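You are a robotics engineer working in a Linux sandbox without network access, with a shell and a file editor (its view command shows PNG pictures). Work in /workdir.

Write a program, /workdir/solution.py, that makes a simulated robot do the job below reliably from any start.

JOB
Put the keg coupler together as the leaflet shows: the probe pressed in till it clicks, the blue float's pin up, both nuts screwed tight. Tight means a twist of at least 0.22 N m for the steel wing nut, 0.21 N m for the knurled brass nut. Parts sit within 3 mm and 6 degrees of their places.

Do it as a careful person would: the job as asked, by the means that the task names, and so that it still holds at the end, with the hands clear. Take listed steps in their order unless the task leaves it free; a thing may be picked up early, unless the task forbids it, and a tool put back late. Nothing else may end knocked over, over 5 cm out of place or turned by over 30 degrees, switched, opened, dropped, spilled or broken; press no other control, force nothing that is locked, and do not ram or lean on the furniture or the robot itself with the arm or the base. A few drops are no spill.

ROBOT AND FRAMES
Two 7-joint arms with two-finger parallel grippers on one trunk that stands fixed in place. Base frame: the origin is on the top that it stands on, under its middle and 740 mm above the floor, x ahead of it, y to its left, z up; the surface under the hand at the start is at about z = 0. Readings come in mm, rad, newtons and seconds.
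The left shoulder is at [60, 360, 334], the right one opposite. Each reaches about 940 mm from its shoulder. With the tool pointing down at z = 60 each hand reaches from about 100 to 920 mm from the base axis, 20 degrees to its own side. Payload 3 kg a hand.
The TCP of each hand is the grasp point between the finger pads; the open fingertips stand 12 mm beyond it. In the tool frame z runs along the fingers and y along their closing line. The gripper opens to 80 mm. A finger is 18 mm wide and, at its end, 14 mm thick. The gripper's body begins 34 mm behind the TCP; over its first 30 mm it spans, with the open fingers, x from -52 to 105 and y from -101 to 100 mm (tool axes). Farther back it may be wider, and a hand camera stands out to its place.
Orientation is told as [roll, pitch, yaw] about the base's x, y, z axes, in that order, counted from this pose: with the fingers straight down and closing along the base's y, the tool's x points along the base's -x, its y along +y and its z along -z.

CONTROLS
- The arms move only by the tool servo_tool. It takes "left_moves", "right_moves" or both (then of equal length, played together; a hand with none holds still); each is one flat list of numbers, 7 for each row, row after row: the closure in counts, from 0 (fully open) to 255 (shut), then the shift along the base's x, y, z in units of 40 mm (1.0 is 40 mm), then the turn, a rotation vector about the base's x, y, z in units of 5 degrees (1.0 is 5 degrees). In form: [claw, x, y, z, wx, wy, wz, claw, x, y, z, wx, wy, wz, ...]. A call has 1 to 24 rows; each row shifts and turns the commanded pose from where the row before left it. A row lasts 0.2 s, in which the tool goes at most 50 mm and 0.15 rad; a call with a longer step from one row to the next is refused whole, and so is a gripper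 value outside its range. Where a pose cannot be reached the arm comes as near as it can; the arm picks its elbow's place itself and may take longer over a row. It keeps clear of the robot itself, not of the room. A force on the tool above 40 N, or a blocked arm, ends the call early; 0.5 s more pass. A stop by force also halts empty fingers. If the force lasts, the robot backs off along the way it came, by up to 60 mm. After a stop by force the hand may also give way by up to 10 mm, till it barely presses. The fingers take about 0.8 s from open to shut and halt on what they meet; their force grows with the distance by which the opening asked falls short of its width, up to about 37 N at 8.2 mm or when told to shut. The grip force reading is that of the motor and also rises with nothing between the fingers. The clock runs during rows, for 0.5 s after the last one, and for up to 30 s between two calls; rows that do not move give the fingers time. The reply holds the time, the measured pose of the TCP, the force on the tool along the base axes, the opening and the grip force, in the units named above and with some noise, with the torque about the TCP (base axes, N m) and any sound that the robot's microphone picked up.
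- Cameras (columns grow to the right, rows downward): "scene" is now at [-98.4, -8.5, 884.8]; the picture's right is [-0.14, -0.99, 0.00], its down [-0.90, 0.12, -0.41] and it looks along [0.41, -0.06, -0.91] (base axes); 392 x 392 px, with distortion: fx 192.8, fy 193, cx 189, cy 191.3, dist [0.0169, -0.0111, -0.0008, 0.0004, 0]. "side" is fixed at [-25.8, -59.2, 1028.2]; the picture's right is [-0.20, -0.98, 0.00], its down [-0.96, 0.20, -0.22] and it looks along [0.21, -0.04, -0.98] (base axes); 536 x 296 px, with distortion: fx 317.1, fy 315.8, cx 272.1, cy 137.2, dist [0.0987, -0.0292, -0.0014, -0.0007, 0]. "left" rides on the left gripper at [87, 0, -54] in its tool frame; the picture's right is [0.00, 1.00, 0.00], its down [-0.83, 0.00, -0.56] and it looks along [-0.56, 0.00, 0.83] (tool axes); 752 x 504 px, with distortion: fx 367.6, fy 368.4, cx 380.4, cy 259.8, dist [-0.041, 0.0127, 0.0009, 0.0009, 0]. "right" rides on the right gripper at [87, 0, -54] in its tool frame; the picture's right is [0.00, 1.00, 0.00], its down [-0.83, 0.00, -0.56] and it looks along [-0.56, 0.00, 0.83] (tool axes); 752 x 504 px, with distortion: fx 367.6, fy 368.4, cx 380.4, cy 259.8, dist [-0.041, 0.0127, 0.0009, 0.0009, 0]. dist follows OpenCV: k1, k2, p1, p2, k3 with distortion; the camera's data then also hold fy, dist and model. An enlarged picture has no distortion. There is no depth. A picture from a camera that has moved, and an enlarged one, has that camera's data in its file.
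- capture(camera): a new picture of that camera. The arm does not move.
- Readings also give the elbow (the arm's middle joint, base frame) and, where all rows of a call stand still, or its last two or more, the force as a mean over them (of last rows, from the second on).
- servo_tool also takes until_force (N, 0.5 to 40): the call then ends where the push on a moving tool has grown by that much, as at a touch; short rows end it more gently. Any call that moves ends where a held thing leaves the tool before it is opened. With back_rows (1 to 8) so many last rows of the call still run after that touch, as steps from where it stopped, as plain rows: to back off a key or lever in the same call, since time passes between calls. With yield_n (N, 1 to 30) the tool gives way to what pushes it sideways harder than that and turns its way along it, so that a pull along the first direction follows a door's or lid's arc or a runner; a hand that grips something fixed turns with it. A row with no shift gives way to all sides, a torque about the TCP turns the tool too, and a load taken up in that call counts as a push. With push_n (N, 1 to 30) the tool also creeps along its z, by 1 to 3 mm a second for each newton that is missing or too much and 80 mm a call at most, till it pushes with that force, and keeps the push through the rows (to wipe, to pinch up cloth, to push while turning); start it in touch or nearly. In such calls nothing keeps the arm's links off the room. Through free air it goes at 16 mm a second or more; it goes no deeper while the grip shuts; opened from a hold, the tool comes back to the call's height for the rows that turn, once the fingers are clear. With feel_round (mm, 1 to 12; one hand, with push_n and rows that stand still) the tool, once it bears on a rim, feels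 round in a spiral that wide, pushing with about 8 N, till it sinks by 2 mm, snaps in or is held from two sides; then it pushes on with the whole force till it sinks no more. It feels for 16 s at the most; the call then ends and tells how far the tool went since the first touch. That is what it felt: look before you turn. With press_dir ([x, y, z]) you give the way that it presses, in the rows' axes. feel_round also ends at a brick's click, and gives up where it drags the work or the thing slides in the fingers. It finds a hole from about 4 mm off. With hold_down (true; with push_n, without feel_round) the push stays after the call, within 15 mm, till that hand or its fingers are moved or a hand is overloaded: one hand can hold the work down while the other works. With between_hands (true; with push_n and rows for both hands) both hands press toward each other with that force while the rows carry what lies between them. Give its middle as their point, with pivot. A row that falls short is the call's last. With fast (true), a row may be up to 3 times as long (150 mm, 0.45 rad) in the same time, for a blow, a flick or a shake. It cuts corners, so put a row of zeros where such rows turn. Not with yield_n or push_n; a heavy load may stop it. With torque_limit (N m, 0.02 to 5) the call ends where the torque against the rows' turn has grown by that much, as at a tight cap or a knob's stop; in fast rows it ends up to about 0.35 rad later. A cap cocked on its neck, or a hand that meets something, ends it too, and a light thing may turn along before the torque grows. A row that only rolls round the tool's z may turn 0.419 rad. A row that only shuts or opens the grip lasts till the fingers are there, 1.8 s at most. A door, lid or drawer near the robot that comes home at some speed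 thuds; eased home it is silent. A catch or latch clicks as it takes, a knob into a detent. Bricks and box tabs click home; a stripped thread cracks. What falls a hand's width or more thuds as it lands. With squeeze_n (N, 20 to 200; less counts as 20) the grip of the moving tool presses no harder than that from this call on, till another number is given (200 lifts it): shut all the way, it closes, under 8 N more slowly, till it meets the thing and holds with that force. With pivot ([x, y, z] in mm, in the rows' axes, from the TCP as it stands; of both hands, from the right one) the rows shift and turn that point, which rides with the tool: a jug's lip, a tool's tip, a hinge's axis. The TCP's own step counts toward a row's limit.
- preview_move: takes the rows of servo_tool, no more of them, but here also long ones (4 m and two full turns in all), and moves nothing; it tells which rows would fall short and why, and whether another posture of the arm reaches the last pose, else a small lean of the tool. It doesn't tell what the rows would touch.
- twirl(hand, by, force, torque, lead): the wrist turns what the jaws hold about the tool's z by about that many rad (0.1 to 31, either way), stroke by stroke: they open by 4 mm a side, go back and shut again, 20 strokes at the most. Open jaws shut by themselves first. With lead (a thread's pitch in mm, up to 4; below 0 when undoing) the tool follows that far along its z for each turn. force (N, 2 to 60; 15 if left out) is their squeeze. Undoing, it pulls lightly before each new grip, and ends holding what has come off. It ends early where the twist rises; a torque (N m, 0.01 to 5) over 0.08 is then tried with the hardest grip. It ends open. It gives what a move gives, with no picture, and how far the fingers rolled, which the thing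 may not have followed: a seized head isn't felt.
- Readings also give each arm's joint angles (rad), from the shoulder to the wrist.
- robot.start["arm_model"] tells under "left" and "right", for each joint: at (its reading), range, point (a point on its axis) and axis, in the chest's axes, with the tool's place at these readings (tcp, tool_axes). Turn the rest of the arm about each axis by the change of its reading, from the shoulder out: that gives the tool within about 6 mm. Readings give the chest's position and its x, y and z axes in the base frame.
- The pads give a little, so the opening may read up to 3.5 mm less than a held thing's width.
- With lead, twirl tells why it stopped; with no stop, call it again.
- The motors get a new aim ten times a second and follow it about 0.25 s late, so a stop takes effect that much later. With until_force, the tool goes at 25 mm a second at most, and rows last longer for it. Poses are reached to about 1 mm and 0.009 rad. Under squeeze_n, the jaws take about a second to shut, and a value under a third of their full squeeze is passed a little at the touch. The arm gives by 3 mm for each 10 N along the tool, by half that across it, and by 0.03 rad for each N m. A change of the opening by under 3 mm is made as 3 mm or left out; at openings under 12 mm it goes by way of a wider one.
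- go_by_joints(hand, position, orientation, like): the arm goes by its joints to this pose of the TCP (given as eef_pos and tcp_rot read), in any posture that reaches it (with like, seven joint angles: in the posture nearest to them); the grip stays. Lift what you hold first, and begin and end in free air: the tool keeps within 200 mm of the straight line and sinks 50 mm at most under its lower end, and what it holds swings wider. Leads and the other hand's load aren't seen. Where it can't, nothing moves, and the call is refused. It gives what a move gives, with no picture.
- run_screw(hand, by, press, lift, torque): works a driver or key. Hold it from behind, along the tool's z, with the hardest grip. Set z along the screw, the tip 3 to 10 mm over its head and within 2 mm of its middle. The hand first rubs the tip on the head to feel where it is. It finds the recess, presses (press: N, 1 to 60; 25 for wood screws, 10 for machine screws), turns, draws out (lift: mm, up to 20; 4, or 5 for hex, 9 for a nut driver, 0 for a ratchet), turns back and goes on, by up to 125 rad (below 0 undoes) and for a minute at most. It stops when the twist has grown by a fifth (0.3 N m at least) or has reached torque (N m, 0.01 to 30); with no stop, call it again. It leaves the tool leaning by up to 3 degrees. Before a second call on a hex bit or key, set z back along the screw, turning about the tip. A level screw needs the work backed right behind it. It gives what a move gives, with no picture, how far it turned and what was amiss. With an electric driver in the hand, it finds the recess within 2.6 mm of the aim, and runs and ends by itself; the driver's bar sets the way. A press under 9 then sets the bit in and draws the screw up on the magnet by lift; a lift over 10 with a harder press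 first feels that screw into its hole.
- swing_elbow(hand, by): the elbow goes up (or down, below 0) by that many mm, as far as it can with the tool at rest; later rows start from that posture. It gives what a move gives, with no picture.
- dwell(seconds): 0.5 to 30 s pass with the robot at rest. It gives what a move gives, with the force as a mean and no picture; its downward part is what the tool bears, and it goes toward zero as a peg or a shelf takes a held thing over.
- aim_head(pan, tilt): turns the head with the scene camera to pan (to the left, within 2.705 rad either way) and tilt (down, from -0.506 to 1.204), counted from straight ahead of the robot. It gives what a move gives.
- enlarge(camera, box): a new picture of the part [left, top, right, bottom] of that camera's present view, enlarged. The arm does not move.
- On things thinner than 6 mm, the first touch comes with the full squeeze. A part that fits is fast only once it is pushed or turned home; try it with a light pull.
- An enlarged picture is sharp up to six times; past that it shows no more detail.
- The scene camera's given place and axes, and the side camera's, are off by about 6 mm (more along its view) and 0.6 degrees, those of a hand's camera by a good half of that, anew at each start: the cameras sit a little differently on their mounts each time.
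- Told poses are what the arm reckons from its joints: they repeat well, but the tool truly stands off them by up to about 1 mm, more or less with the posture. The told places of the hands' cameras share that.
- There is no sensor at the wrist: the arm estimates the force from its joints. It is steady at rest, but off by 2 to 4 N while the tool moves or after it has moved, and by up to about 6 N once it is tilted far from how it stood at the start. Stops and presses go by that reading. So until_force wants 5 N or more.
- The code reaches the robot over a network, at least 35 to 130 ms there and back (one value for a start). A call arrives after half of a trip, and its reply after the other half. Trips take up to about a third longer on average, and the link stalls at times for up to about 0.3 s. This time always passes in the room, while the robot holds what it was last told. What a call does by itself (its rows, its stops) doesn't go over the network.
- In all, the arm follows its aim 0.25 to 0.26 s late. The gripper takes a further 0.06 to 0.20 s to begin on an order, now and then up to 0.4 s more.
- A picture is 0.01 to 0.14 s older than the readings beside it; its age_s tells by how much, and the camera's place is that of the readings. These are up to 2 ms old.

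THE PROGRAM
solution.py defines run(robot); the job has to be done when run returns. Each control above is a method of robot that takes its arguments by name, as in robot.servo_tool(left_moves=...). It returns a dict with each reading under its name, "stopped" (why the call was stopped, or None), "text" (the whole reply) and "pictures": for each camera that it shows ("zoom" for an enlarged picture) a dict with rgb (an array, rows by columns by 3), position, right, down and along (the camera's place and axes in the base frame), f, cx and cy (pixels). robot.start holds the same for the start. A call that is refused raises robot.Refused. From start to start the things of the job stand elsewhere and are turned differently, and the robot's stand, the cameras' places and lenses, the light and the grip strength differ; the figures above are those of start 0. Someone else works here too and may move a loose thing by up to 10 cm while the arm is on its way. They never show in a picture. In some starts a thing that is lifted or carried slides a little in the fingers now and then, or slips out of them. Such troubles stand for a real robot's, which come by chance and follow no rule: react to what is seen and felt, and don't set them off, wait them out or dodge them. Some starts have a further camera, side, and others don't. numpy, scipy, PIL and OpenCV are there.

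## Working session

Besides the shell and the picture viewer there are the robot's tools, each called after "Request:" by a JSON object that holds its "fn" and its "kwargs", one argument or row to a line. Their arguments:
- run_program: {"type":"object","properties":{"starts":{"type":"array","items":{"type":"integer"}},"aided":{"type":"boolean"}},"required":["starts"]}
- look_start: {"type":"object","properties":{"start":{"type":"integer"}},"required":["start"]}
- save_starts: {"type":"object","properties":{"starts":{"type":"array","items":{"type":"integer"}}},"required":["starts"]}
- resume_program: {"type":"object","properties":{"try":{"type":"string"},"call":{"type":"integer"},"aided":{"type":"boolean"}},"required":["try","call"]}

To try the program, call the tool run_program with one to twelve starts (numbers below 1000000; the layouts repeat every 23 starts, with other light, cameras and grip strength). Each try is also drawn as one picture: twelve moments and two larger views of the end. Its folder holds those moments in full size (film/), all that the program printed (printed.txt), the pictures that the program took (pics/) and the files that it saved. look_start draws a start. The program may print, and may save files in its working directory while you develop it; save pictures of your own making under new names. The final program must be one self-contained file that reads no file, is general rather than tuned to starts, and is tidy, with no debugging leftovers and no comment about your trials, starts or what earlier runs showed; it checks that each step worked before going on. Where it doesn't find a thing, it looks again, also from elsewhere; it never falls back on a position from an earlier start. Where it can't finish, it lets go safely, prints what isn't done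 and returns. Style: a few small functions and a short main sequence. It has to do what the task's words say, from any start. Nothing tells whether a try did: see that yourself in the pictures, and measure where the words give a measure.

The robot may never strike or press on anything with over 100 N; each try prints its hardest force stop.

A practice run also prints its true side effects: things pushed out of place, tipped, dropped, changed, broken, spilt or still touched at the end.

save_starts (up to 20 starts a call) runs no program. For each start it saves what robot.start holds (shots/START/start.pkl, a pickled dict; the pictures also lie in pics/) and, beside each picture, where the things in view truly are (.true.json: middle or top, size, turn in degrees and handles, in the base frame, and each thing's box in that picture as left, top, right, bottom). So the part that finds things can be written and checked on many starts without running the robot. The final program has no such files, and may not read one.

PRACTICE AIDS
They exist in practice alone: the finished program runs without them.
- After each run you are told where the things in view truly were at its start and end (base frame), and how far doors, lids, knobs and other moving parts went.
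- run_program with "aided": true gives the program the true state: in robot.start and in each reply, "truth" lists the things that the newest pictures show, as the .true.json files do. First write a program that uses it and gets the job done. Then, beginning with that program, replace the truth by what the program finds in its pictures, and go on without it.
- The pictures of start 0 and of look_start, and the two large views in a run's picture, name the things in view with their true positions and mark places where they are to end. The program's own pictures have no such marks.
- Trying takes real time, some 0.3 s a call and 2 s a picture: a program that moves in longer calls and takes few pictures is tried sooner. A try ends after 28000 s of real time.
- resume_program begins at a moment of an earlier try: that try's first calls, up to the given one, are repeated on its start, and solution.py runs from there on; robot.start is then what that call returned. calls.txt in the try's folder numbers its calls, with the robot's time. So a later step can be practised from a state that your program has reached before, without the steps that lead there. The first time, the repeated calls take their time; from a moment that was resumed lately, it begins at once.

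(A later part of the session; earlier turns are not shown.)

```bash
cd /workdir/dev; ls -la; wc -l p*.py x*.py; cat mk par; cat p1.py p2.py
```

```text
total 176
drwxr-xr-x 2 agent agent  4096 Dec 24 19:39 .
drwxr-xr-x 9 agent agent  4096 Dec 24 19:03 ..
-rw-r--r-- 1 agent agent  3392 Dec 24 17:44 ba.py
-rw-r--r-- 1 agent agent  2757 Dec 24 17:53 ba2.py
-rw-r--r-- 1 agent agent  1298 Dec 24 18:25 base.py
-rw-r--r-- 1 agent agent  4215 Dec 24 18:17 fing.py
-rw-r--r-- 1 agent agent  3121 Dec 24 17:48 lib0.py
-rw-r--r-- 1 agent agent  2212 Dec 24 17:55 meas.py
-rw-r--r-- 1 agent agent   852 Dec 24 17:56 meas2.py
-rw-r--r-- 1 agent agent   850 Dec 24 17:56 meas3.py
-rwxr-xr-x 1 agent agent   194 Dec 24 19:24 mk
-rw-r--r-- 1 agent agent  2553 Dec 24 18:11 mkdata.py
-rw-r--r-- 1 agent agent  1036 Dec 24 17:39 mont.py
-rw-r--r-- 1 agent agent  2165 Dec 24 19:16 p1.py
-rw-r--r-- 1 agent agent 14201 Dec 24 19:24 p2.py
-rw-r--r-- 1 agent agent 11475 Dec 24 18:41 p2_old.py
-rw-r--r-- 1 agent agent  6567 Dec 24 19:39 p2b.py
-rw-r--r-- 1 agent agent  3153 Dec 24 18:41 p2b_old.py
-rw-r--r-- 1 agent agent 13202 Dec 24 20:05 p3.py
-rw-r--r-- 1 agent agent  9861 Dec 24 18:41 p3_old.py
-rw-r--r-- 1 agent agent  9585 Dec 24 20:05 p4.py
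-rw-r--r-- 1 agent agent  6974 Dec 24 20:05 p5.py
-rwxr-xr-x 1 agent agent   200 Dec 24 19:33 par
-rw-r--r-- 1 agent agent   790 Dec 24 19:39 show.py
-rw-r--r-- 1 agent agent  1015 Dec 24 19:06 sim.py
-rw-r--r-- 1 agent agent  1121 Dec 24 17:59 t1.py
-rw-r--r-- 1 agent agent   659 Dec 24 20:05 x1.py
-rw-r--r-- 1 agent agent  3137 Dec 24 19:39 x_log.py
-rw-r--r-- 1 agent agent  2021 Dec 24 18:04 x_survey.py
   77 p1.py
  236 p2.py
  195 p2_old.py
   94 p2b.py
   45 p2b_old.py
  232 p3.py
  177 p3_old.py
  170 p4.py
  132 p5.py
   15 x1.py
   54 x_log.py
   42 x_survey.py
 1469 total
#!/bin/sh
cd /workdir/dev; cat p1.py p2.py p2b.py p3.py p4.py p5.py "$@" > /workdir/solution.py; python3 -m pyflakes /workdir/solution.py 2>/dev/null; python3 -m py_compile /workdir/solution.py
#!/bin/bash
export OMP_NUM_THREADS=1; (python3 $1 0 2 4 6 8 10 12 14 16 18 20 22 > /tmp/a.txt 2>&1 &  python3 $1 1 3 5 7 9 11 13 15 17 19 21 > /tmp/b.txt 2>&1; wait); sort -n -s /tmp/a.txt /tmp/b.txt
"""Assembles the keg coupler as its leaflet shows.

The hand cameras are calibrated on the fingers, every part is found by
fitting its outline to pictures, and every move is checked against a model of the surroundings.
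Lengths are in mm. A pose is a 4 x 4 matrix; a part's own z runs from its foot to its top.
"""
from collections import namedtuple
from itertools import product

import cv2
import numpy as np
from scipy.spatial.distance import cdist
from scipy.spatial.transform import Rotation

UP = np.array([0.0, 0.0, 1.0])
RANDOM = np.random.default_rng(0)


class Trouble(Exception):
    """A step did not go as planned."""


# ---------------------------------------------------------------- geometry

def unit(v):
    return v / (np.linalg.norm(v, axis=-1, keepdims=True) + 1e-12)


def pose(position=(0, 0, 0), rotation=np.eye(3)):
    T = np.eye(4)
    T[:3, :3], T[:3, 3] = rotation, position
    return T


def turn(axis, degrees):
    return Rotation.from_rotvec(np.radians(degrees) * unit(np.asarray(axis, float))).as_matrix()


def apply(T, points):
    return np.asarray(points, float) @ T[:3, :3].T + T[:3, 3]


def shifted(T, shift):
    return pose(T[:3, 3] + shift, T[:3, :3])


def pointing(yaw, pitch=0.0):
    """Tool orientation: fingers down, pitched about their closing line, turned about the vertical."""
    return turn(UP, yaw) @ turn([0, 1, 0], pitch) @ np.diag([-1.0, 1.0, -1.0])


def spokes(angles):
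    return np.c_[np.cos(angles), np.sin(angles), 0 * angles]


def dotted(a, b, step):
    count = int(np.linalg.norm(b - a) / step) + 1
    return a + (b - a) * (np.arange(count)[:, None] + 0.5) / count


def corners(low_high):
    return lattice(*np.transpose(low_high))


def column(a, b, radius, step=15):
    """Balls (x, y, z, radius) along a line."""
    count = int(np.linalg.norm(np.subtract(b, a)) / step) + 2
    return np.c_[np.linspace(a, b, count), np.full(count, radius)]


def lattice(*axes):
    return np.stack(np.meshgrid(*axes), -1).reshape(-1, 3)


def turned(T, degrees, point):
    """The pose after a turn about the vertical through a point."""
    return pose(point, turn(UP, degrees)) @ shifted(T, -point)


# ---------------------------------------------------------------- seeing

def edge_map(image):
    """Each pixel's edge as a vector at twice the edge's angle, and its strength."""
    gx, gy = (cv2.Scharr(image, -1, dx, 1 - dx) / 32 for dx in (1, 0))
    xx, yy, xy = (cv2.transform(a * b, np.full((1, 3), 1 / 3)) for a, b in ((gx, gx), (gy, gy), (gx, gy)))
    strength = np.sqrt(xx + yy) + 1e-6
    return np.dstack([(xx - yy) / strength, 2 * xy / strength]), strength


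def likeness(logs, colour):
    """How near log colours come to a colour: red over green, green over blue, and a tolerance."""
    red, green, blue = np.moveaxis(logs, -1, 0)
    return np.exp(((red - green - colour[0]) ** 2 + (green - blue - colour[1]) ** 2) / (-2 * colour[2] ** 2))


class View:
    """A picture with its camera and its edges; what lies behind the covers (boxes' corners) is left out."""

    def __init__(self, picture, camera, covers=()):
        K = np.array([[picture["f"], 0, picture["cx"]], [0, picture.get("fy", picture["f"]), picture["cy"]], [0, 0, 1]])
        rgb = cv2.undistort(picture["rgb"], K, np.array(picture.get("dist", [0] * 5), float))
        self.eye, self.matrix = camera[:3, 3], K @ np.linalg.inv(camera)[:3]
        self.logs = cv2.GaussianBlur(np.log(rgb.astype(np.float32) + 20), (0, 0), 0.7)
        self.edges, strength = edge_map(self.logs)
        self.focal, self.faint = picture["f"], 1.5 * np.median(strength) + 0.004
        self.open = np.pad(np.ones(np.subtract(strength.shape, 10), np.float32), 5)
        for cover in covers:
            cv2.fillConvexPoly(self.open, cv2.convexHull(np.int32(self.project(cover))), 0)
        self.lines = self.edges * (self.open / (strength + self.faint))[..., None]

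    def project(self, points):
        scaled = points @ self.matrix[:, :3].T + self.matrix[:, 3]
        return scaled[..., :2] / np.maximum(scaled[..., 2:], 1)

    def sample(self, image, points):
        return cv2.remap(image, self.project(points).astype(np.float32), None, cv2.INTER_LINEAR)

    def shows(self, points):
        return self.sample(self.open, points[None])[0] > 0.5

    def nearest_edges(self, points, tangents, reach):
        """For points on lines: the direction across, how far along it an edge lies, and how clear that is."""
        normals, pixels = unit(np.cross(tangents, points - self.eye)), self.project(points)
        tx, ty = unit(self.project(points + tangents / 10) - pixels).T
        size = 0.1 / (np.abs(((self.project(points + normals / 10) - pixels) * np.c_[-ty, tx]).sum(1)) + 1e-6)
        spread = max(reach / np.median(size), 1.0)
        steps = np.arange(-int(2 * spread) - 2, int(2 * spread) + 3)
        edges = self.sample(self.edges, points[:, None] + np.outer(size, steps)[..., None] * normals[:, None])
        profile = (edges * np.c_[ty * ty - tx * tx, -2 * tx * ty][:, None]).sum(2)
        before, here, after = profile[:, :-2], profile[:, 1:-1], profile[:, 2:]
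        clear = (here > np.maximum(np.maximum(before, after), 0)) * here ** 2 / (here ** 2 + self.faint ** 2)
        place = steps[1:-1] + np.clip((after - before) / (4 * here - 2 * before - 2 * after + 1e-9), -1, 1)
        clear *= np.exp(-(place / spread) ** 2 / 2)
        best = np.arange(len(points)), (clear * np.abs(here) ** 0.2).argmax(1)
        return normals, place[best] * size, clear[best]


class Shape:
    """A turned body, given by its profile of (radius, height) points, with further rings and lines on it."""

    def __init__(self, profile=((0, 0), (0, 1)), rings=(), lines=(), balls=(), colour=None, core=None, step=0.8):
        profile, self.colour, self.round = np.array(profile, float), colour, not len(lines)
        self.profile, (self.radius, self.length) = profile, profile.max(0)
        skin = [spokes(np.linspace(0, 2 * np.pi, 3 + int(r / step), endpoint=False)) * r + z * UP
                for a, b in zip(profile, profile[1:]) for r, z in [a, *dotted(a, b, 6 * step)[1:]]]
        self.balls = np.vstack([np.pad(np.vstack(skin), [(0, 0), (0, 1)]), *balls])
        inside = np.zeros((int(self.length * 10) + 20, int(self.radius * 10) + 10), np.uint8)
        cv2.fillPoly(inside, [np.int32(np.round(profile * 10) + [0, 10])], 1)
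        self.inside = cv2.erode(inside, np.ones((5, 5))) > 0
        sides = np.diff(profile, axis=0)
        bends = (unit(sides) * np.roll(unit(sides), 1, axis=0)).sum(1) < 0.9
        edges = []
        for radius, height in [*profile[:-1][bends & (profile[:-1, 0] > 0)], *rings]:
            out = spokes(np.linspace(0, 2 * np.pi, 8 + int(5 * radius / step), endpoint=False))
            edges.append(np.stack([out * radius + height * UP, np.cross(UP, out)], 1))
        for line in lines:
            for a, b in zip(np.array(line[:-1], float), np.array(line[1:], float)):
                edges.append([[point, unit(b - a)] for point in dotted(a, b, step)])
        self.edges = np.concatenate(edges)
        self.flanks = np.array([[*point, side[0] / side[1]] for corner, side in zip(profile, sides)
                                if side[1] > 0.5 and corner[0] > 0
                                for point in dotted(corner, corner + side, step)]).reshape(-1, 3)
        if core is None and colour:
            z, r = RANDOM.permutation(np.argwhere(self.inside))[:40].T / 10
            core = spokes(np.arange(40) * 2.4) * 0.7 * r[:, None] + np.outer(z - 1, UP)
        self.core = core

    def middle(self, T):
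        return apply(T, self.length / 2 * UP)

    def spun(self, T, like):
        """The pose that looks the same as T and is turned about its axis most like another."""
        spin = T[:3, :3].T @ like[:3, :3]
        degrees = np.degrees(np.arctan2(spin[1, 0] - spin[0, 1], spin[0, 0] + spin[1, 1]))
        return T @ pose(rotation=turn(UP, degrees if self.round else 180 * round(degrees / 180)))

    def solid(self, T):
        return np.c_[apply(T, self.balls[:, :3]), self.balls[:, 3]]

    def outline(self, T, eye):
        """The points and directions of the edges that an eye sees of this shape at pose T."""
        eye, (r, z, slope), edges = (eye - T[:3, 3]) @ T[:3, :3], self.flanks.T, [self.edges]
        cosine = (r + slope * (eye[2] - z)) / (np.hypot(*eye[:2]) + 1e-6)
        for side in (-1, 1):
            out = spokes(np.arctan2(eye[1], eye[0]) + side * np.arccos(np.clip(cosine, -1, 1)))
            limb = np.stack([out * r[:, None] + np.outer(z, UP), unit(out * slope[:, None] + UP)], 1)
            edges.append(limb[np.abs(cosine) < 1])
        points, tangents = np.concatenate(edges).transpose(1, 0, 2)
        ways = np.arange(0.7, self.length + 2 * self.radius, 0.7 + self.length / 50)
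        rays = points[:, None] + unit(eye - points)[:, None] * ways[:, None]
        rows = np.clip(rays[..., 2] * 10 + 10.5, 0, len(self.inside) - 1).astype(int)
        columns = np.minimum(np.hypot(rays[..., 0], rays[..., 1]) * 10 + 0.5, self.inside.shape[1] - 1).astype(int)
        seen = ~self.inside[rows, columns].any(1)
        return apply(T, points[seen]), tangents[seen] @ T[:3, :3].T

    def painted(self, T, views):
        """How much of the shape at pose T shows its colour."""
        core = apply(T, self.core)
        marks = [likeness(view.sample(view.logs, core[None])[0], self.colour)[view.shows(core)] for view in views]
        return np.concatenate([[0], *marks]).mean()


def fit(shape, T, views, freedom, reach=1.5):
    """Moves the pose till the outline lies on the views' edges; also tells which share of it then does.

    Each row of freedom is a shift and a turn about the shape's middle by which the pose may be off.
    """
    freedom, moved, share = np.array(freedom, float), np.zeros(len(freedom)), 0.0
    for reach in np.geomspace(reach, 0.1, 9):
        middle, found = shape.middle(T), [np.zeros((0, 8))]
        for view in views:
            points, tangents = shape.outline(T, view.eye)
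            shown = view.shows(points)
            if shown.any():
                normals, offsets, clear = view.nearest_edges(points[shown], tangents[shown], reach)
                found.append(np.c_[normals, np.cross(points[shown] - middle, normals), offsets, clear])
        found = np.vstack(found)
        if len(found) < 12:
            return T, 0.0
        J, offsets, clear, step = found[:, :6] @ freedom.T, found[:, 6], found[:, 7], 0 * moved
        noise = np.median(np.abs(offsets[clear >= np.median(clear)])) + 0.03
        for scale in (3, 1.5, 1):
            weights = clear / ((scale * noise) ** 2 + (offsets - J @ step) ** 2) / 10
            step = np.linalg.solve((J.T * weights) @ J + np.eye(len(step)), (J.T * weights) @ offsets - moved)
        moved, (shift, spin), share = moved + step, (step @ freedom).reshape(2, 3), clear.sum() / (len(clear) + 10)
        T = pose(middle + shift, Rotation.from_rotvec(spin).as_matrix()) @ shifted(T, -middle)
    return T, share


def search(shape, starts, shifts, views, step):
    """These poses, each at the shift (they are step mm apart) where its outline meets most edges; the best first."""
    scores = np.zeros((len(starts), len(shifts)))
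    for view in views:
        blur = 0.5 * step * view.focal / np.linalg.norm(shape.middle(starts[0]) - view.eye)
        lines = cv2.GaussianBlur(view.lines, (0, 0), blur)
        for score, T in zip(scores, starts):
            points, tangents = (a[np.linspace(0, len(a) - 1, 120).astype(int)] for a in shape.outline(T, view.eye))
            tx, ty = unit(view.project(points + tangents / 10) - view.project(points)).T
            found = view.sample(lines, points + shifts[:, None]).reshape(len(shifts), -1)
            score += found @ np.c_[ty * ty - tx * tx, -2 * tx * ty].ravel()
    return [shifted(starts[k], shifts[scores[k].argmax()]) for k in np.argsort(-scores.max(1))]


def locate(shape, T, views, span):
    """A resting part's pose within span mm of a guess, however it is turned, and a score of how well it shows."""
    upright, across = abs(T[2, 2]) > 0.95, np.linspace(-span, span, 21)
    starts = [turned(T, yaw, shape.middle(T)) for yaw in range(0, 360, 360 if upright and shape.round else 6)]
    starts = search(shape, starts, lattice(across, across, [0]), views, span / 10)[:6]
    freedom = np.diag([3, 3, 0.1, 0, 0, 0.1] if upright else [3, 3, 3, 0.05, 0.05, 0.1])
    fits = [fit(shape, start, views, freedom, 1 + span / 15) for start in [T, *starts]]
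    return max(((T, share * shape.painted(T, views) ** 0.5) for T, share in fits), key=lambda found: found[1])


class Overview:
    """Several views laid over each other as seen from above, level by level."""

    def __init__(self, views, low, high, step=1.5):
        self.views, self.low, self.step, self.levels = views, low, step, {}
        self.grid = np.dstack(np.meshgrid(*(np.arange(a, b, step) for a, b in zip(low, high)), [0.0]))

    def outside(self, T, x, y):
        return (np.abs(apply(np.linalg.inv(T), self.grid))[..., :2] > [x, y]).any(-1)

    def level(self, z, colour):
        """The views' mean edges at height z, or their mean likeness to a colour."""
        if (z, colour) not in self.levels:
            total, count = 0, 0.4
            for view in self.views:
                warp = view.matrix @ [[self.step, 0, self.low[0]], [0, self.step, self.low[1]], [0, 0, z], [0, 0, 1]]
                logs, shown = (cv2.warpPerspective(image, warp, self.grid.shape[1::-1], flags=cv2.WARP_INVERSE_MAP + 1)
                               for image in (view.logs, view.open))
                if colour:
                    marks = likeness(logs, colour)[None]
                else:
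                    edges, strength = edge_map(logs)
                    marks = cv2.GaussianBlur(edges / (strength + 0.04)[..., None], (0, 0), 0.7).transpose(2, 0, 1)
                total, count = total + marks * shown, count + shown
            self.levels[z, colour] = np.ascontiguousarray(total / count)
        return self.levels[z, colour]

    def match(self, points, weights, colour=None):
        """The weighted mean of the levels at these points, for each shift of them across the table."""
        total = np.zeros(self.grid.shape[:2], np.float32)
        for (x, y, z), weight in zip(np.round(points / [self.step, self.step, 2]).astype(int), weights.tolist()):
            (rows, to_rows), (columns, to_columns) = (
                [slice(max(d, 0), max(size + min(d, 0), 0)) for d in (shift, -shift)]
                for shift, size in zip((y, x), total.shape))
            for marks, factor in zip(self.level(2 * z, colour), weight):
                total[to_rows, to_columns] += marks[rows, columns] * factor
        return np.maximum(total, 0) / len(points)

    def guesses(self, shape, rests, count, free=True):
        """The poses at which the shape, in one of its ways to rest, best matches in outline and colour."""
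        scores = []
        for T in rests:
            points, tangents = shape.outline(T, 5000 * UP)
            flat = np.flatnonzero(np.abs(tangents[:, 2]) < 0.95)
            chosen = flat[np.linspace(0, len(flat) - 1, 60).astype(int)]
            tx, ty = unit(tangents[chosen, :2]).T
            scores.append(free * (self.match(points[chosen], np.c_[ty * ty - tx * tx, -2 * tx * ty]) + 0.06))
            if shape.colour:
                ways, middle = spokes(np.arange(25) * np.pi / 12), shape.middle(T)
                rim = points[(points @ ways.T).argmax(0)] * [1, 1, 0] + 7 * ways + middle[2] * UP
                rim = np.vstack([dotted(a, b, 2) for a, b in zip(rim, rim[1:])])
                samples = np.vstack([apply(T, shape.core[:12]), rim[np.arange(12) * len(rim) // 12]])
                scores[-1] *= self.match(samples, np.repeat([[1], [-0.7]], 12, 0), shape.colour) ** 2
        scores, found, apart = np.array(scores), [], int(max(10, shape.length / 4, shape.radius) / self.step)
        for _ in range(count):
            k, y, x = np.unravel_index(scores.argmax(), scores.shape)
            found.append(shifted(rests[k], self.grid[y, x]))
            alike = [abs(T[2, 2] - rests[k][2, 2]) < 0.2 for T in rests]
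            scores[alike, max(y - apart, 0):y + apart + 1, max(x - apart, 0):x + apart + 1] = -1
        return found
```

```bash
cd /workdir/dev; cat p2b.py p3.py
```

```text
# ---------------------------------------------------------------- the things

GREY, BLUE, RED, BRASS = (0.06, 0.05, 0.14), (-0.2, -0.33, 0.19), (0.9, 0.08, 0.25), (0.25, 0.65, 0.2)


class Part(Shape):
    """A part to be fitted. It rests at one of its tilts, or upright in a holder with its foot at the socket height.

    Holds are the places on its axis where it can be gripped, as (height, width, cost); depth tells how far past the
    TCP such a place comes to lie.
    """

    def __init__(self, name, profile, holds, depth, tilts, socket=None, **looks):
        super().__init__(profile, **looks)
        self.name, self.holds, self.depth, self.tilts, self.socket = name, holds, depth, tilts, socket

    def resting(self, tilt):
        """Poses on the table at this tilt, with the middle over the origin."""
        r, z = self.profile.T
        T = pose(rotation=turn([0, 1, 0], tilt))
        T = shifted(T, -self.middle(T) * [1, 1, 0] - (z * T[2, 2] - r * T[0, 2]).min() * UP)
        count = 1 if self.round and tilt % 180 == 0 else 12 + int(self.length / 2.5)
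        return [turned(T, yaw, 0 * UP) for yaw in np.arange(count) * 360 / count]


def box(x, y, z, middle=(0, 0)):
    return [(middle[0] + x * a, middle[1] + y * b, z) for a, b in ((1, 1), (-1, 1), (-1, -1), (1, -1), (1, 1))]


def circle(radius, centre):
    return spokes(np.linspace(0, 2 * np.pi, 25)) * radius + centre


def slab(low, high, radius):
    """Balls that fill a level rectangle."""
    inner = [np.linspace(a + radius, b - radius, int((b - a) / 7)) for a, b in zip(low[:2], high)]
    return np.pad(lattice(*inner, low[2:]), [(0, 0), (0, 1)], constant_values=radius)


def finger_covers(width):
    pad = corners([[-9, width / 2, -6.5], [9, width / 2 + 14.5, 11]])
    shank = np.vstack([corners([[-10, 8, -8], [10, 15, -6]]), corners([[-11, 22, -34], [11, 32, -34]])]) + [0, width / 2, 0]
    return [part * [1, side, 1] for part in (pad, shank) for side in (1, -1)]


FINGER_EDGES = np.array([
    [[7, 0.5, 10.3], [7, 7.8, 10.52]], [[8.85, 9.49, 4], [8.85, 9.47, -6]], [[9.05, 14.22, 4], [8.95, 14.37, -6]],
    [[9.27, 17.15, -9.23], [10.4, 24.41, -21.76]], [[7.7, 8.04, -6.65], [-7.8, 8.04, -6.65]],
    [[-9.11, 8.85, -7.95], [-9.6, 12.62, -14.55]], [[-9, 0.42, -5.93], [-9, 7.21, -6.12]],
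    [[-8.67, 0.02, -1.5], [-8.7, 0.08, -6]]])
PROBE = Part("steel probe", [(0, 8), (4, 8), (4, 0), (8.5, 0), (10, 1.5), (10, 56), (14, 56), (14, 62), (11, 62), (11, 83.2),
                             (10.2, 84), (6.2, 84), (6.2, 60), (0, 60)],
             holds=[(73, 22.6, 0), (81, 22.6, 2), (59, 28, 3), (45, 20, 2), (33, 20, 8), (21, 20, 9), (9, 20, 10)],
             depth=3, tilts=(86, 0),
             rings=[(10.1, z) for z in (13, 15, 39, 41)], colour=GREY, step=1.5)
FLOAT = Part("blue float", [(0, 0), (4.2, 0), (5.6, 1.5), (5.6, 20), (3.2, 23), (3.2, 26), (0, 26)],
             holds=[(16, 11.2, 0), (8, 11.2, 9)], depth=5, tilts=(0, 90), colour=BLUE)
SEAL = Part("black seal", [(4.5, 0), (9.2, 0), (9.2, 5), (4.5, 5), (4.5, 0)],
            holds=[(2.5, 18.4, 0)], depth=10.5, tilts=(0,), socket=25, colour=GREY)
STEEL_TAIL = Part("steel hose tail", [(3, 0), (4, 0), (4, 3.5), (9.8, 3.5), (9.8, 6.5), (4.4, 6.5), (4.4, 23), (5, 23),
                                      (4.6, 30), (5, 30), (4.6, 37), (5, 37), (4.1, 44), (3, 44), (3, 0)],
                  holds=[(30, 10, 0), (38, 10, 2), (5, 19.6, 9)], depth=3, tilts=(98, 180), socket=21, colour=GREY)
WING_NUT = Part("steel wing nut", [(11.5, 0), (15, 0), (15, 16.7), (14.2, 17.5), (5.6, 17.5), (5.6, 15), (11.5, 15), (11.5, 0)],
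                holds=[(11, 30, 0)], depth=7, tilts=(0, 180),
                lines=[[(16 * a, 2.2 * b, 17), (22 * a, 2.2 * b, 20), (27 * a, 2.2 * b, 20), (28.5 * a, 2.2 * b, 17.5)]
                       for a in (1, -1) for b in (1, -1)],
                balls=[column([-26, 0, z], [26, 0, z], 2.5, 4) for z in (7, 12, 17.5)], colour=GREY)
VALVE = Part("red valve", [(0, 0), (2.6, 0), (5.8, 7.5), (5.8, 15), (9.5, 15), (9.5, 20), (4.7, 20), (4.5, 15.5), (0, 15.5)],
             holds=[(17.5, 19, 0), (9, 11.6, 9)], depth=8, tilts=(0, 180, 65), colour=RED)
BRASS_TAIL = Part("brass hose tail", [(2.6, 0), (4, 0), (4, 3.5), (9.8, 3.5), (9.8, 6.5), (4, 6.5), (4, 16.5), (4.6, 16.5),
                                      (4.2, 23.5), (4.6, 23.5), (4.2, 30.5), (4.6, 30.5), (3.7, 37.5), (2.6, 37.5), (2.6, 0)],
                  holds=[(25, 9.2, 0), (32, 9.2, 2), (5, 19.6, 9)], depth=3, tilts=(100, 180), socket=21, colour=BRASS)
BRASS_NUT = Part("knurled brass nut", [(11.5, 0), (15.5, 0), (15.5, 18.6), (14.6, 19.5), (5.2, 19.5), (5.2, 17), (11.5, 17), (11.5, 0)],
                 holds=[(12, 31, 0)], depth=7, tilts=(0, 180, 90), colour=BRASS)
PARTS = [PROBE, FLOAT, SEAL, STEEL_TAIL, WING_NUT, VALVE, BRASS_TAIL, BRASS_NUT]
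BORE = Shape([(0, 86), (19, 86), (19, 94.8), (17.8, 96), (11.6, 96), (10.5, 95), (10.5, 87), (0, 87)])
PORT = Shape([(0, 63), (12.6, 63), (12.6, 70), (11, 70), (11, 89), (10.2, 90), (7.4, 90), (6.3, 89), (6.3, 70), (0, 70)])
HEAD = Shape([(0, 56), (14, 56), (14, 62), (11, 62), (11, 83.4), (10.4, 84), (9.6, 83), (9.6, 82), (7.2, 82), (6.2, 81), (6.2, 70), (0, 70)])
COUPLER = Shape([(0, 8), (33, 8), (33, 30), (19, 40), (19, 94.8), (17.8, 96), (11.6, 96), (10.5, 95), (10.5, 60), (0, 60)],
                lines=[box(58, 80, 8, (0, -4)), circle(10.2, (0, -60, 90)), circle(6.8, (0, -60, 90))],
                balls=[slab([-58, -84, 5], [58, 76, 5], 3), column([0, 45, 81], [0, 108, 74], 11.5, 6),
                       column([0, -20, 52], [0, -60, 52], 10, 6), column([0, -60, 52], [0, -60, 79], 12.5, 4),
                       column([-20, 0, 62], [-48, 0, 62], 11, 6),
                       *[column([x, 25, 78], end, 6, 5) for x in (-23, 23) for end in ([x, -13, 82], [0, 42, 81])]],
                colour=GREY, core=np.array(box(45, 65, 8)[:4] * 3), step=2)
HOLDERS = [Shape(lines=[box(75, 25, 14)], balls=[slab([-75, -25, 12], [75, 25, 12], 2), slab([-75, -25, 5], [75, 25, 5], 2)],
                 colour=GREY, core=np.vstack([box(x, 16, 14)[:4] for x in (60, 35, 10)]), step=2) for _ in range(2)]
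POST = Shape([(0, 0), (21, 0), (21, 300), (0, 300)], lines=[box(34, 35, 0)],
             balls=[column([0, 0, 0], [0, 0, 900], 25)], colour=GREY, step=4)
LEAFLET = Shape(lines=[[(56, -210, 265), (-93, -210, 1), (-93, 210, 1), (56, 210, 265)]],
                balls=[column([-83, y, 0], [66, y, 260], 14) for y in range(-200, 201, 20)],
                colour=GREY, core=lattice([-82], np.linspace(-190, 190, 12), [20]), step=5)

# ---------------------------------------------------------------- arms

CAMERA_MOUNT = pose([87, 0, -54], np.array([[0, 1, 0], [-0.8267, 0, -0.5626], [-0.5626, 0, 0.8267]]).T)
HAND_BOXES = np.array([                       # low and high corners in the tool frame
    [[-21, -103, -135], [21, 103, -34]],      # body
    [[-52, -17, -85], [-21, 17, -45]],        # box on its back
    [[70, -16, -84], [108, 16, -47]],         # camera
    [[21, -6, -100], [70, 6, -72]],           # camera arm
    [[-45, -45, -290], [45, 45, -98]],        # wrist
    [[-25, -92, -175], [25, 92, -135]]], float)
FINGER_BOXES = np.array([[[-9, -1, -12], [9, 16, 9.5]], [[-6.5, -1, 9], [6.5, 16, 12]],
                         [[-11, 4, -34], [11, 27, -12]]], float)
MAST = np.vstack([column([0, 0, 70], [-170, 0, 850], 25, 25), column([-70, 0, 20], [0, 0, 20], 60, 35),
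                  *[column([-30, y, 75], [58, y, 75], 22) for y in (-12, 12)]])
SIDE_WALL, BACK_WALL = 520, 700


def hand_boxes(width):
    finger = FINGER_BOXES + [0, width / 2, 0]
    return np.concatenate([finger, np.sort(finger * [1, -1, 1], axis=1), HAND_BOXES])


def box_gaps(boxes, balls):
    """The least gap between boxes and balls."""
    outside = np.maximum(np.maximum(boxes[:, 0] - balls[:, None, :3], balls[:, None, :3] - boxes[:, 1]), 0)
    return (np.sqrt(np.einsum("ijk,ijk->ij", outside, outside)) - balls[:, 3:]).min(initial=60)


def hand_gaps(tools, width, balls, load=()):
    """For each tool pose, the least gap between the hand with its load and the balls, the table or the wall."""
    boxes, gaps = np.array([*hand_boxes(width), *load]), []
    middle, half = boxes.mean(1), np.ptp(boxes, axis=1) / 2
    for T in tools:
        local = np.c_[(balls[:, :3] - T[:3, 3]) @ T[:3, :3], balls[:, 3]]
        near = (np.abs(local[:, :3] - [28, 0, -115]) - local[:, 3:] < [140, 135, 225]).all(1)
        table = T[2, 3] + middle @ T[2, :3] - half @ np.abs(T[2, :3])
        wall = SIDE_WALL - T[1, 3] - middle @ T[1, :3] - half @ np.abs(T[1, :3])
        gaps.append(min(box_gaps(boxes, local[near]), wall.min(), table[6:].min(), 6 * table[:6].min() + 8))
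    return np.array(gaps)


class Chain:
    """Kinematics of one arm, for many postures at once."""

    def __init__(self, model, chest):
        self.rest, self.axes = np.array(model["at"]), unit(np.array(model["axis"]))
        self.points = np.array(model["point"]) + chest
        self.low, self.high = (np.array(model["range"]) + [0.1, -0.1]).T
        axes = Rotation.from_matrix(np.array(model["tool_axes"]).T).as_matrix()
        self.tool = pose(np.array(model["tcp"]) + chest, axes)

    def forward(self, q):
        """Tool poses, and the joints' places and axes."""
        T, points, axes = np.tile(np.eye(4), (len(q), 1, 1)), [], []
        for point, axis, angle in zip(self.points, self.axes, (q - self.rest).T):
            points.append(T[:, :3, :3] @ point + T[:, :3, 3])
            axes.append(T[:, :3, :3] @ axis)
            T[:, :3, :3] = T[:, :3, :3] @ Rotation.from_rotvec(np.outer(angle, axis)).as_matrix()
            T[:, :3, 3] = points[-1] - T[:, :3, :3] @ point
        return T @ self.tool, np.stack(points, 1), np.stack(axes, 1)

    def inverse(self, tools, q, steps=30):
        """Postures near q for these tool poses, and whether they reach them."""
        for _ in range(steps):
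            T, points, axes = self.forward(q)
            spin = Rotation.from_matrix(tools[:, :3, :3] @ T[:, :3, :3].transpose(0, 2, 1)).as_rotvec()
            error = np.c_[(tools - T)[:, :3, 3] / 300, spin]
            J = np.concatenate([np.cross(axes, T[:, None, :3, 3] - points) / 300, axes], 2)
            J *= np.where((q <= self.low) | (q >= self.high), 0.3, 1.0)[..., None]
            step = (J @ np.linalg.solve(J.transpose(0, 2, 1) @ J + 0.002 * np.eye(6), error[..., None]))[..., 0]
            q = np.clip(q + step / np.maximum(1, 2 * np.abs(step).max(1, keepdims=True)), self.low, self.high)
        return q, np.linalg.norm(error, axis=1) < 0.004

    def strain(self, q):
        """A cost for postures near the joints' limits, or with a straight wrist or twisted arm."""
        room = np.minimum(q - self.low, self.high - q)
        return (np.maximum(0.4 - room, 0).sum(1) + np.maximum(0.4 - np.abs(q[:, 5]), 0)) * 3 + (q[:, [2, 4]] ** 2).sum(1) * 0.3

    def links(self, q):
        """Balls that cover the arm from the shoulder to the wrist."""
        _, points, axes = self.forward(q)
        shoulder, upper, elbow, wrist, hand = (points[:, j] for j in (1, 2, 3, 5, 6))
        balls = [(shoulder + (upper - shoulder) * t, 72) for t in (0.6, 1.0)]
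        balls += [(elbow + axes[:, 3] * s, 65) for s in (-50, 50)]
        balls += [(elbow + (wrist - elbow) * t, 70) for t in (0.25, 0.5)]
        balls += [(elbow + (wrist - elbow) * t + axes[:, 5] * s, 52) for t in (0.75, 1.0) for s in (-65, 0, 65)]
        balls += [(hand, 50)]
        return np.stack([np.c_[centre, np.full(len(q), radius)] for centre, radius in balls], 1)

    def link_gaps(self, q, balls):
        links = self.links(q)
        gaps = [(cdist(arm[:, :3], balls[:, :3]) - arm[:, 3:] - balls[:, 3]).min() for arm in links]
        walls = np.minimum([BACK_WALL, SIDE_WALL] - links[..., :2], links[..., 2:3]) - links[..., 3:]
        return np.minimum(gaps, walls.min((1, 2)))


class Hand:
    """One arm with its gripper and camera."""

    def __init__(self, robot, name):
        self.robot, self.name, self.side = robot, name, 1 if name == "left" else -1
        self.chain = Chain(robot.start["arm_model"][name], np.array(robot.start["chest position"]))
        self.foot = column([60, 360 * self.side, 0], [60, 360 * self.side, 330], 75, 55)
        self.lens, self.mount = robot.start["pictures"].get(name), CAMERA_MOUNT
        self.opening, self.load = 80, []
        self.read(robot.start)

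    def read(self, reply):
        angles = Rotation.from_euler("xyz", reply[self.name + "_tcp_rot"]).as_matrix()
        self.tool = pose(reply[self.name + "_eef_pos"], angles @ pointing(0))
        self.q = np.array(reply[self.name + "_joint angles"])
        self.width, self.force = reply[self.name + "_width"], np.array(reply[self.name + "_wrist_force"])
        self.reply, self.twist = reply, -np.dot(reply[self.name + "_moment"], self.tool[:3, 2])
        return reply

    def body(self):
        """The whole arm as balls, for the other arm to keep clear of."""
        hand = apply(self.tool, [[0, y, z] for y in (-70, 0, 70) for z in (-20, -90)] + [[80, 0, -65]])
        return np.vstack([self.foot, self.chain.links(self.q[None])[0], np.c_[hand, np.full(len(hand), 55)]])

    def servo(self, target=None, step=30, rests=0, **options):
        """Straight move of the tool, in rows of at most step mm, followed by rows that stand still."""
        claw, rows = 255 * (1 - self.opening / 80), []
        if target is not None:
            shift = target[:3, 3] - self.tool[:3, 3]
            spin = Rotation.from_matrix(target[:3, :3] @ self.tool[:3, :3].T).as_rotvec(degrees=True)
            count = int(min(24 - rests, 1 + max(np.linalg.norm(shift) / step, np.linalg.norm(spin) / 7)))
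            rows = [claw, *shift / 40 / count, *spin / 5 / count] * count
        rows += [claw, 0, 0, 0, 0, 0, 0] * rests
        return self.read(self.robot.servo_tool(**{self.name + "_moves": [float(v) for v in rows]}, **options))

    def roll(self, degrees, pitch=0, **options):
        """Turns the tool about its own z, following a thread of this pitch; tells how far it turned."""
        start, half = self.tool, degrees / 2
        for part in (1, 2) if abs(degrees) > 120 else (2,):
            if self.servo(start @ pose(part * half * pitch / 360 * UP, turn(UP, part * half)), **options)["stopped"]:
                break
        x, y = self.tool[:3, 0] @ start[:3, :2]
        return (np.degrees(np.arctan2(y, x)) - half + 180) % 360 + half - 180

    def open(self, width):
        self.opening = width
        self.servo(rests=2)

    def picture(self, box=None):
        if box is None:
            return self.robot.capture(camera=self.name)["pictures"][self.name]
        return self.robot.enlarge(camera=self.name, box=[int(v) for v in box])["pictures"]["zoom"]

    def look(self, point=None, radius=0):
        """A view from the hand: the whole picture, or an enlarged one of a ball round a point."""
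        camera, box, lens = self.tool @ self.mount, None, self.lens
        if point is not None:
            x, y, z = apply(np.linalg.inv(camera), point)
            half = np.clip(1.1 * lens["f"] * radius / z, 42, 250) * np.array([1.5, 1])
            centre = np.clip([lens["cx"] + lens["f"] * x / z, lens["cy"] + lens["f"] * y / z], half, [752, 504] - half)
            box = [*centre - half, *centre + half]
        return View(self.picture(box), camera, [apply(self.tool, cover) for cover in finger_covers(self.width)])

    def calibrate(self):
        """Finds how the camera really sits on the hand, from the edges of the open fingers."""
        views = [View(self.picture(box), CAMERA_MOUNT) for box in ([20, 336, 271, 504], [490, 336, 741, 504])]
        finger = FINGER_EDGES + [0, self.width / 2, 0]
        fingers, across = Shape(lines=[*finger, *finger * [1, -1, 1]], step=0.7), np.arange(-8, 8.1, 0.5)
        starts = [pose(CAMERA_MOUNT[:3, 2] * along) for along in np.arange(-9, 9.1, 1.5)]
        starts = search(fingers, starts, lattice(across, across, [0]) @ CAMERA_MOUNT[:3, :3].T, views, 0.5)
        T, share = max((fit(fingers, T, views, np.diag([3, 3, 3, 0.005, 0.005, 0.005])) for T in starts[:3]),
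                       key=lambda found: found[1])
        self.mount = np.linalg.inv(T) @ CAMERA_MOUNT
        return share > 0.6

    def postures(self, tools, balls):
        """For each tool pose the best posture and its cost, which is infinite where there is none."""
        seeds = [[self.side * a, b, self.side * c, 2.3, 0, 1.0, d] for a, b, c in
                 ((0.5, 0.2, 0), (0, 0.2, 0.7), (1.1, 0.2, -0.6), (0, -0.5, 0.8), (0.9, -0.6, 0), (0.3, -0.9, 1.2))
                 for d in (-2.2, 0.6)]
        seeds = np.array(seeds) * [self.side, 1, self.side, 1, 1, 1, 1]
        q, reached = self.chain.inverse(np.repeat(tools, len(seeds), 0), np.tile(seeds, (len(tools), 1)))
        gaps = np.full(len(q), -1.0)
        if reached.any():
            gaps[reached] = self.chain.link_gaps(q[reached], balls)
        cost = self.chain.strain(q) + np.maximum(60 - gaps, 0) / 12 + np.linalg.norm(q - self.q, axis=1) / 4
        cost = np.where(gaps > 5, cost, np.inf).reshape(len(tools), -1)
        return q.reshape(len(tools), -1, 7)[np.arange(len(tools)), cost.argmin(1)], cost.min(1)

    def route(self, goal, balls):
        """Postures that lead to the goal through free air; ways are grown from both ends till two meet."""
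        def gaps(q):
            tools = self.chain.forward(q)[0]
            return np.minimum(hand_gaps(tools, self.width, around, self.load), self.chain.link_gaps(q, balls)), tools[:, 2, 3]

        def free(a, b):
            for count in (4, 2 + int(np.abs(b - a).max() * 20)):
                q = np.linspace(a, b, count)
                room, heights = gaps(q)
                needed = (end_gaps - 1 + 40 * np.abs(q[:, None] - ends).max(2)).min(1, initial=30)
                if (room < needed).any() or heights.min() < end_heights.min() - 10:
                    return False
            return True

        around, ends = np.vstack([balls, self.foot]), np.array([self.q, goal])
        (end_gaps, end_heights), trees = gaps(ends), ([[self.q]], [[goal]])
        if free(*ends):
            return [goal]
        for spread in np.linspace(0.15, 0.9, 600):
            via = self.q + (goal - self.q) * RANDOM.random() + spread * RANDOM.normal(size=7)
            via, met = np.clip(via, self.chain.low, self.chain.high), []
            for tree in trees:
                way = min(tree, key=lambda way: np.linalg.norm(way[-1] - via) + len(way) / 2)
                if free(way[-1], via):
                    tree.append(way + [via])
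                    met.append(way)
            if len(met) == 2:
                return [*met[0][1:], via, *met[1][::-1]]
        raise Trouble("no free way for the %s arm" % self.name)

    def travel(self, target, goal, balls):
        """Goes by the joints to a tool pose in the given posture."""
        stops = [self.q]
        for q in self.route(goal, balls):
            stops += list(np.linspace(stops[-1], q, 2 + int(np.abs(q - stops[-1])[:6].max() / 0.9))[1:])
        tools = [*self.chain.forward(np.array(stops))[0][1:-1], target]
        for q, T in zip(stops[1:], tools):
            angles = Rotation.from_matrix(T[:3, :3] @ pointing(0).T).as_euler("xyz")
            try:
                self.read(self.robot.go_by_joints(hand=self.name, position=T[:3, 3].tolist(),
                                                  orientation=angles.tolist(), like=q.tolist()))
            except self.robot.Refused as refusal:
                raise Trouble("the %s arm cannot go there: %s" % (self.name, refusal))
            if self.reply["stopped"]:
                raise Trouble(self.reply["stopped"])
```

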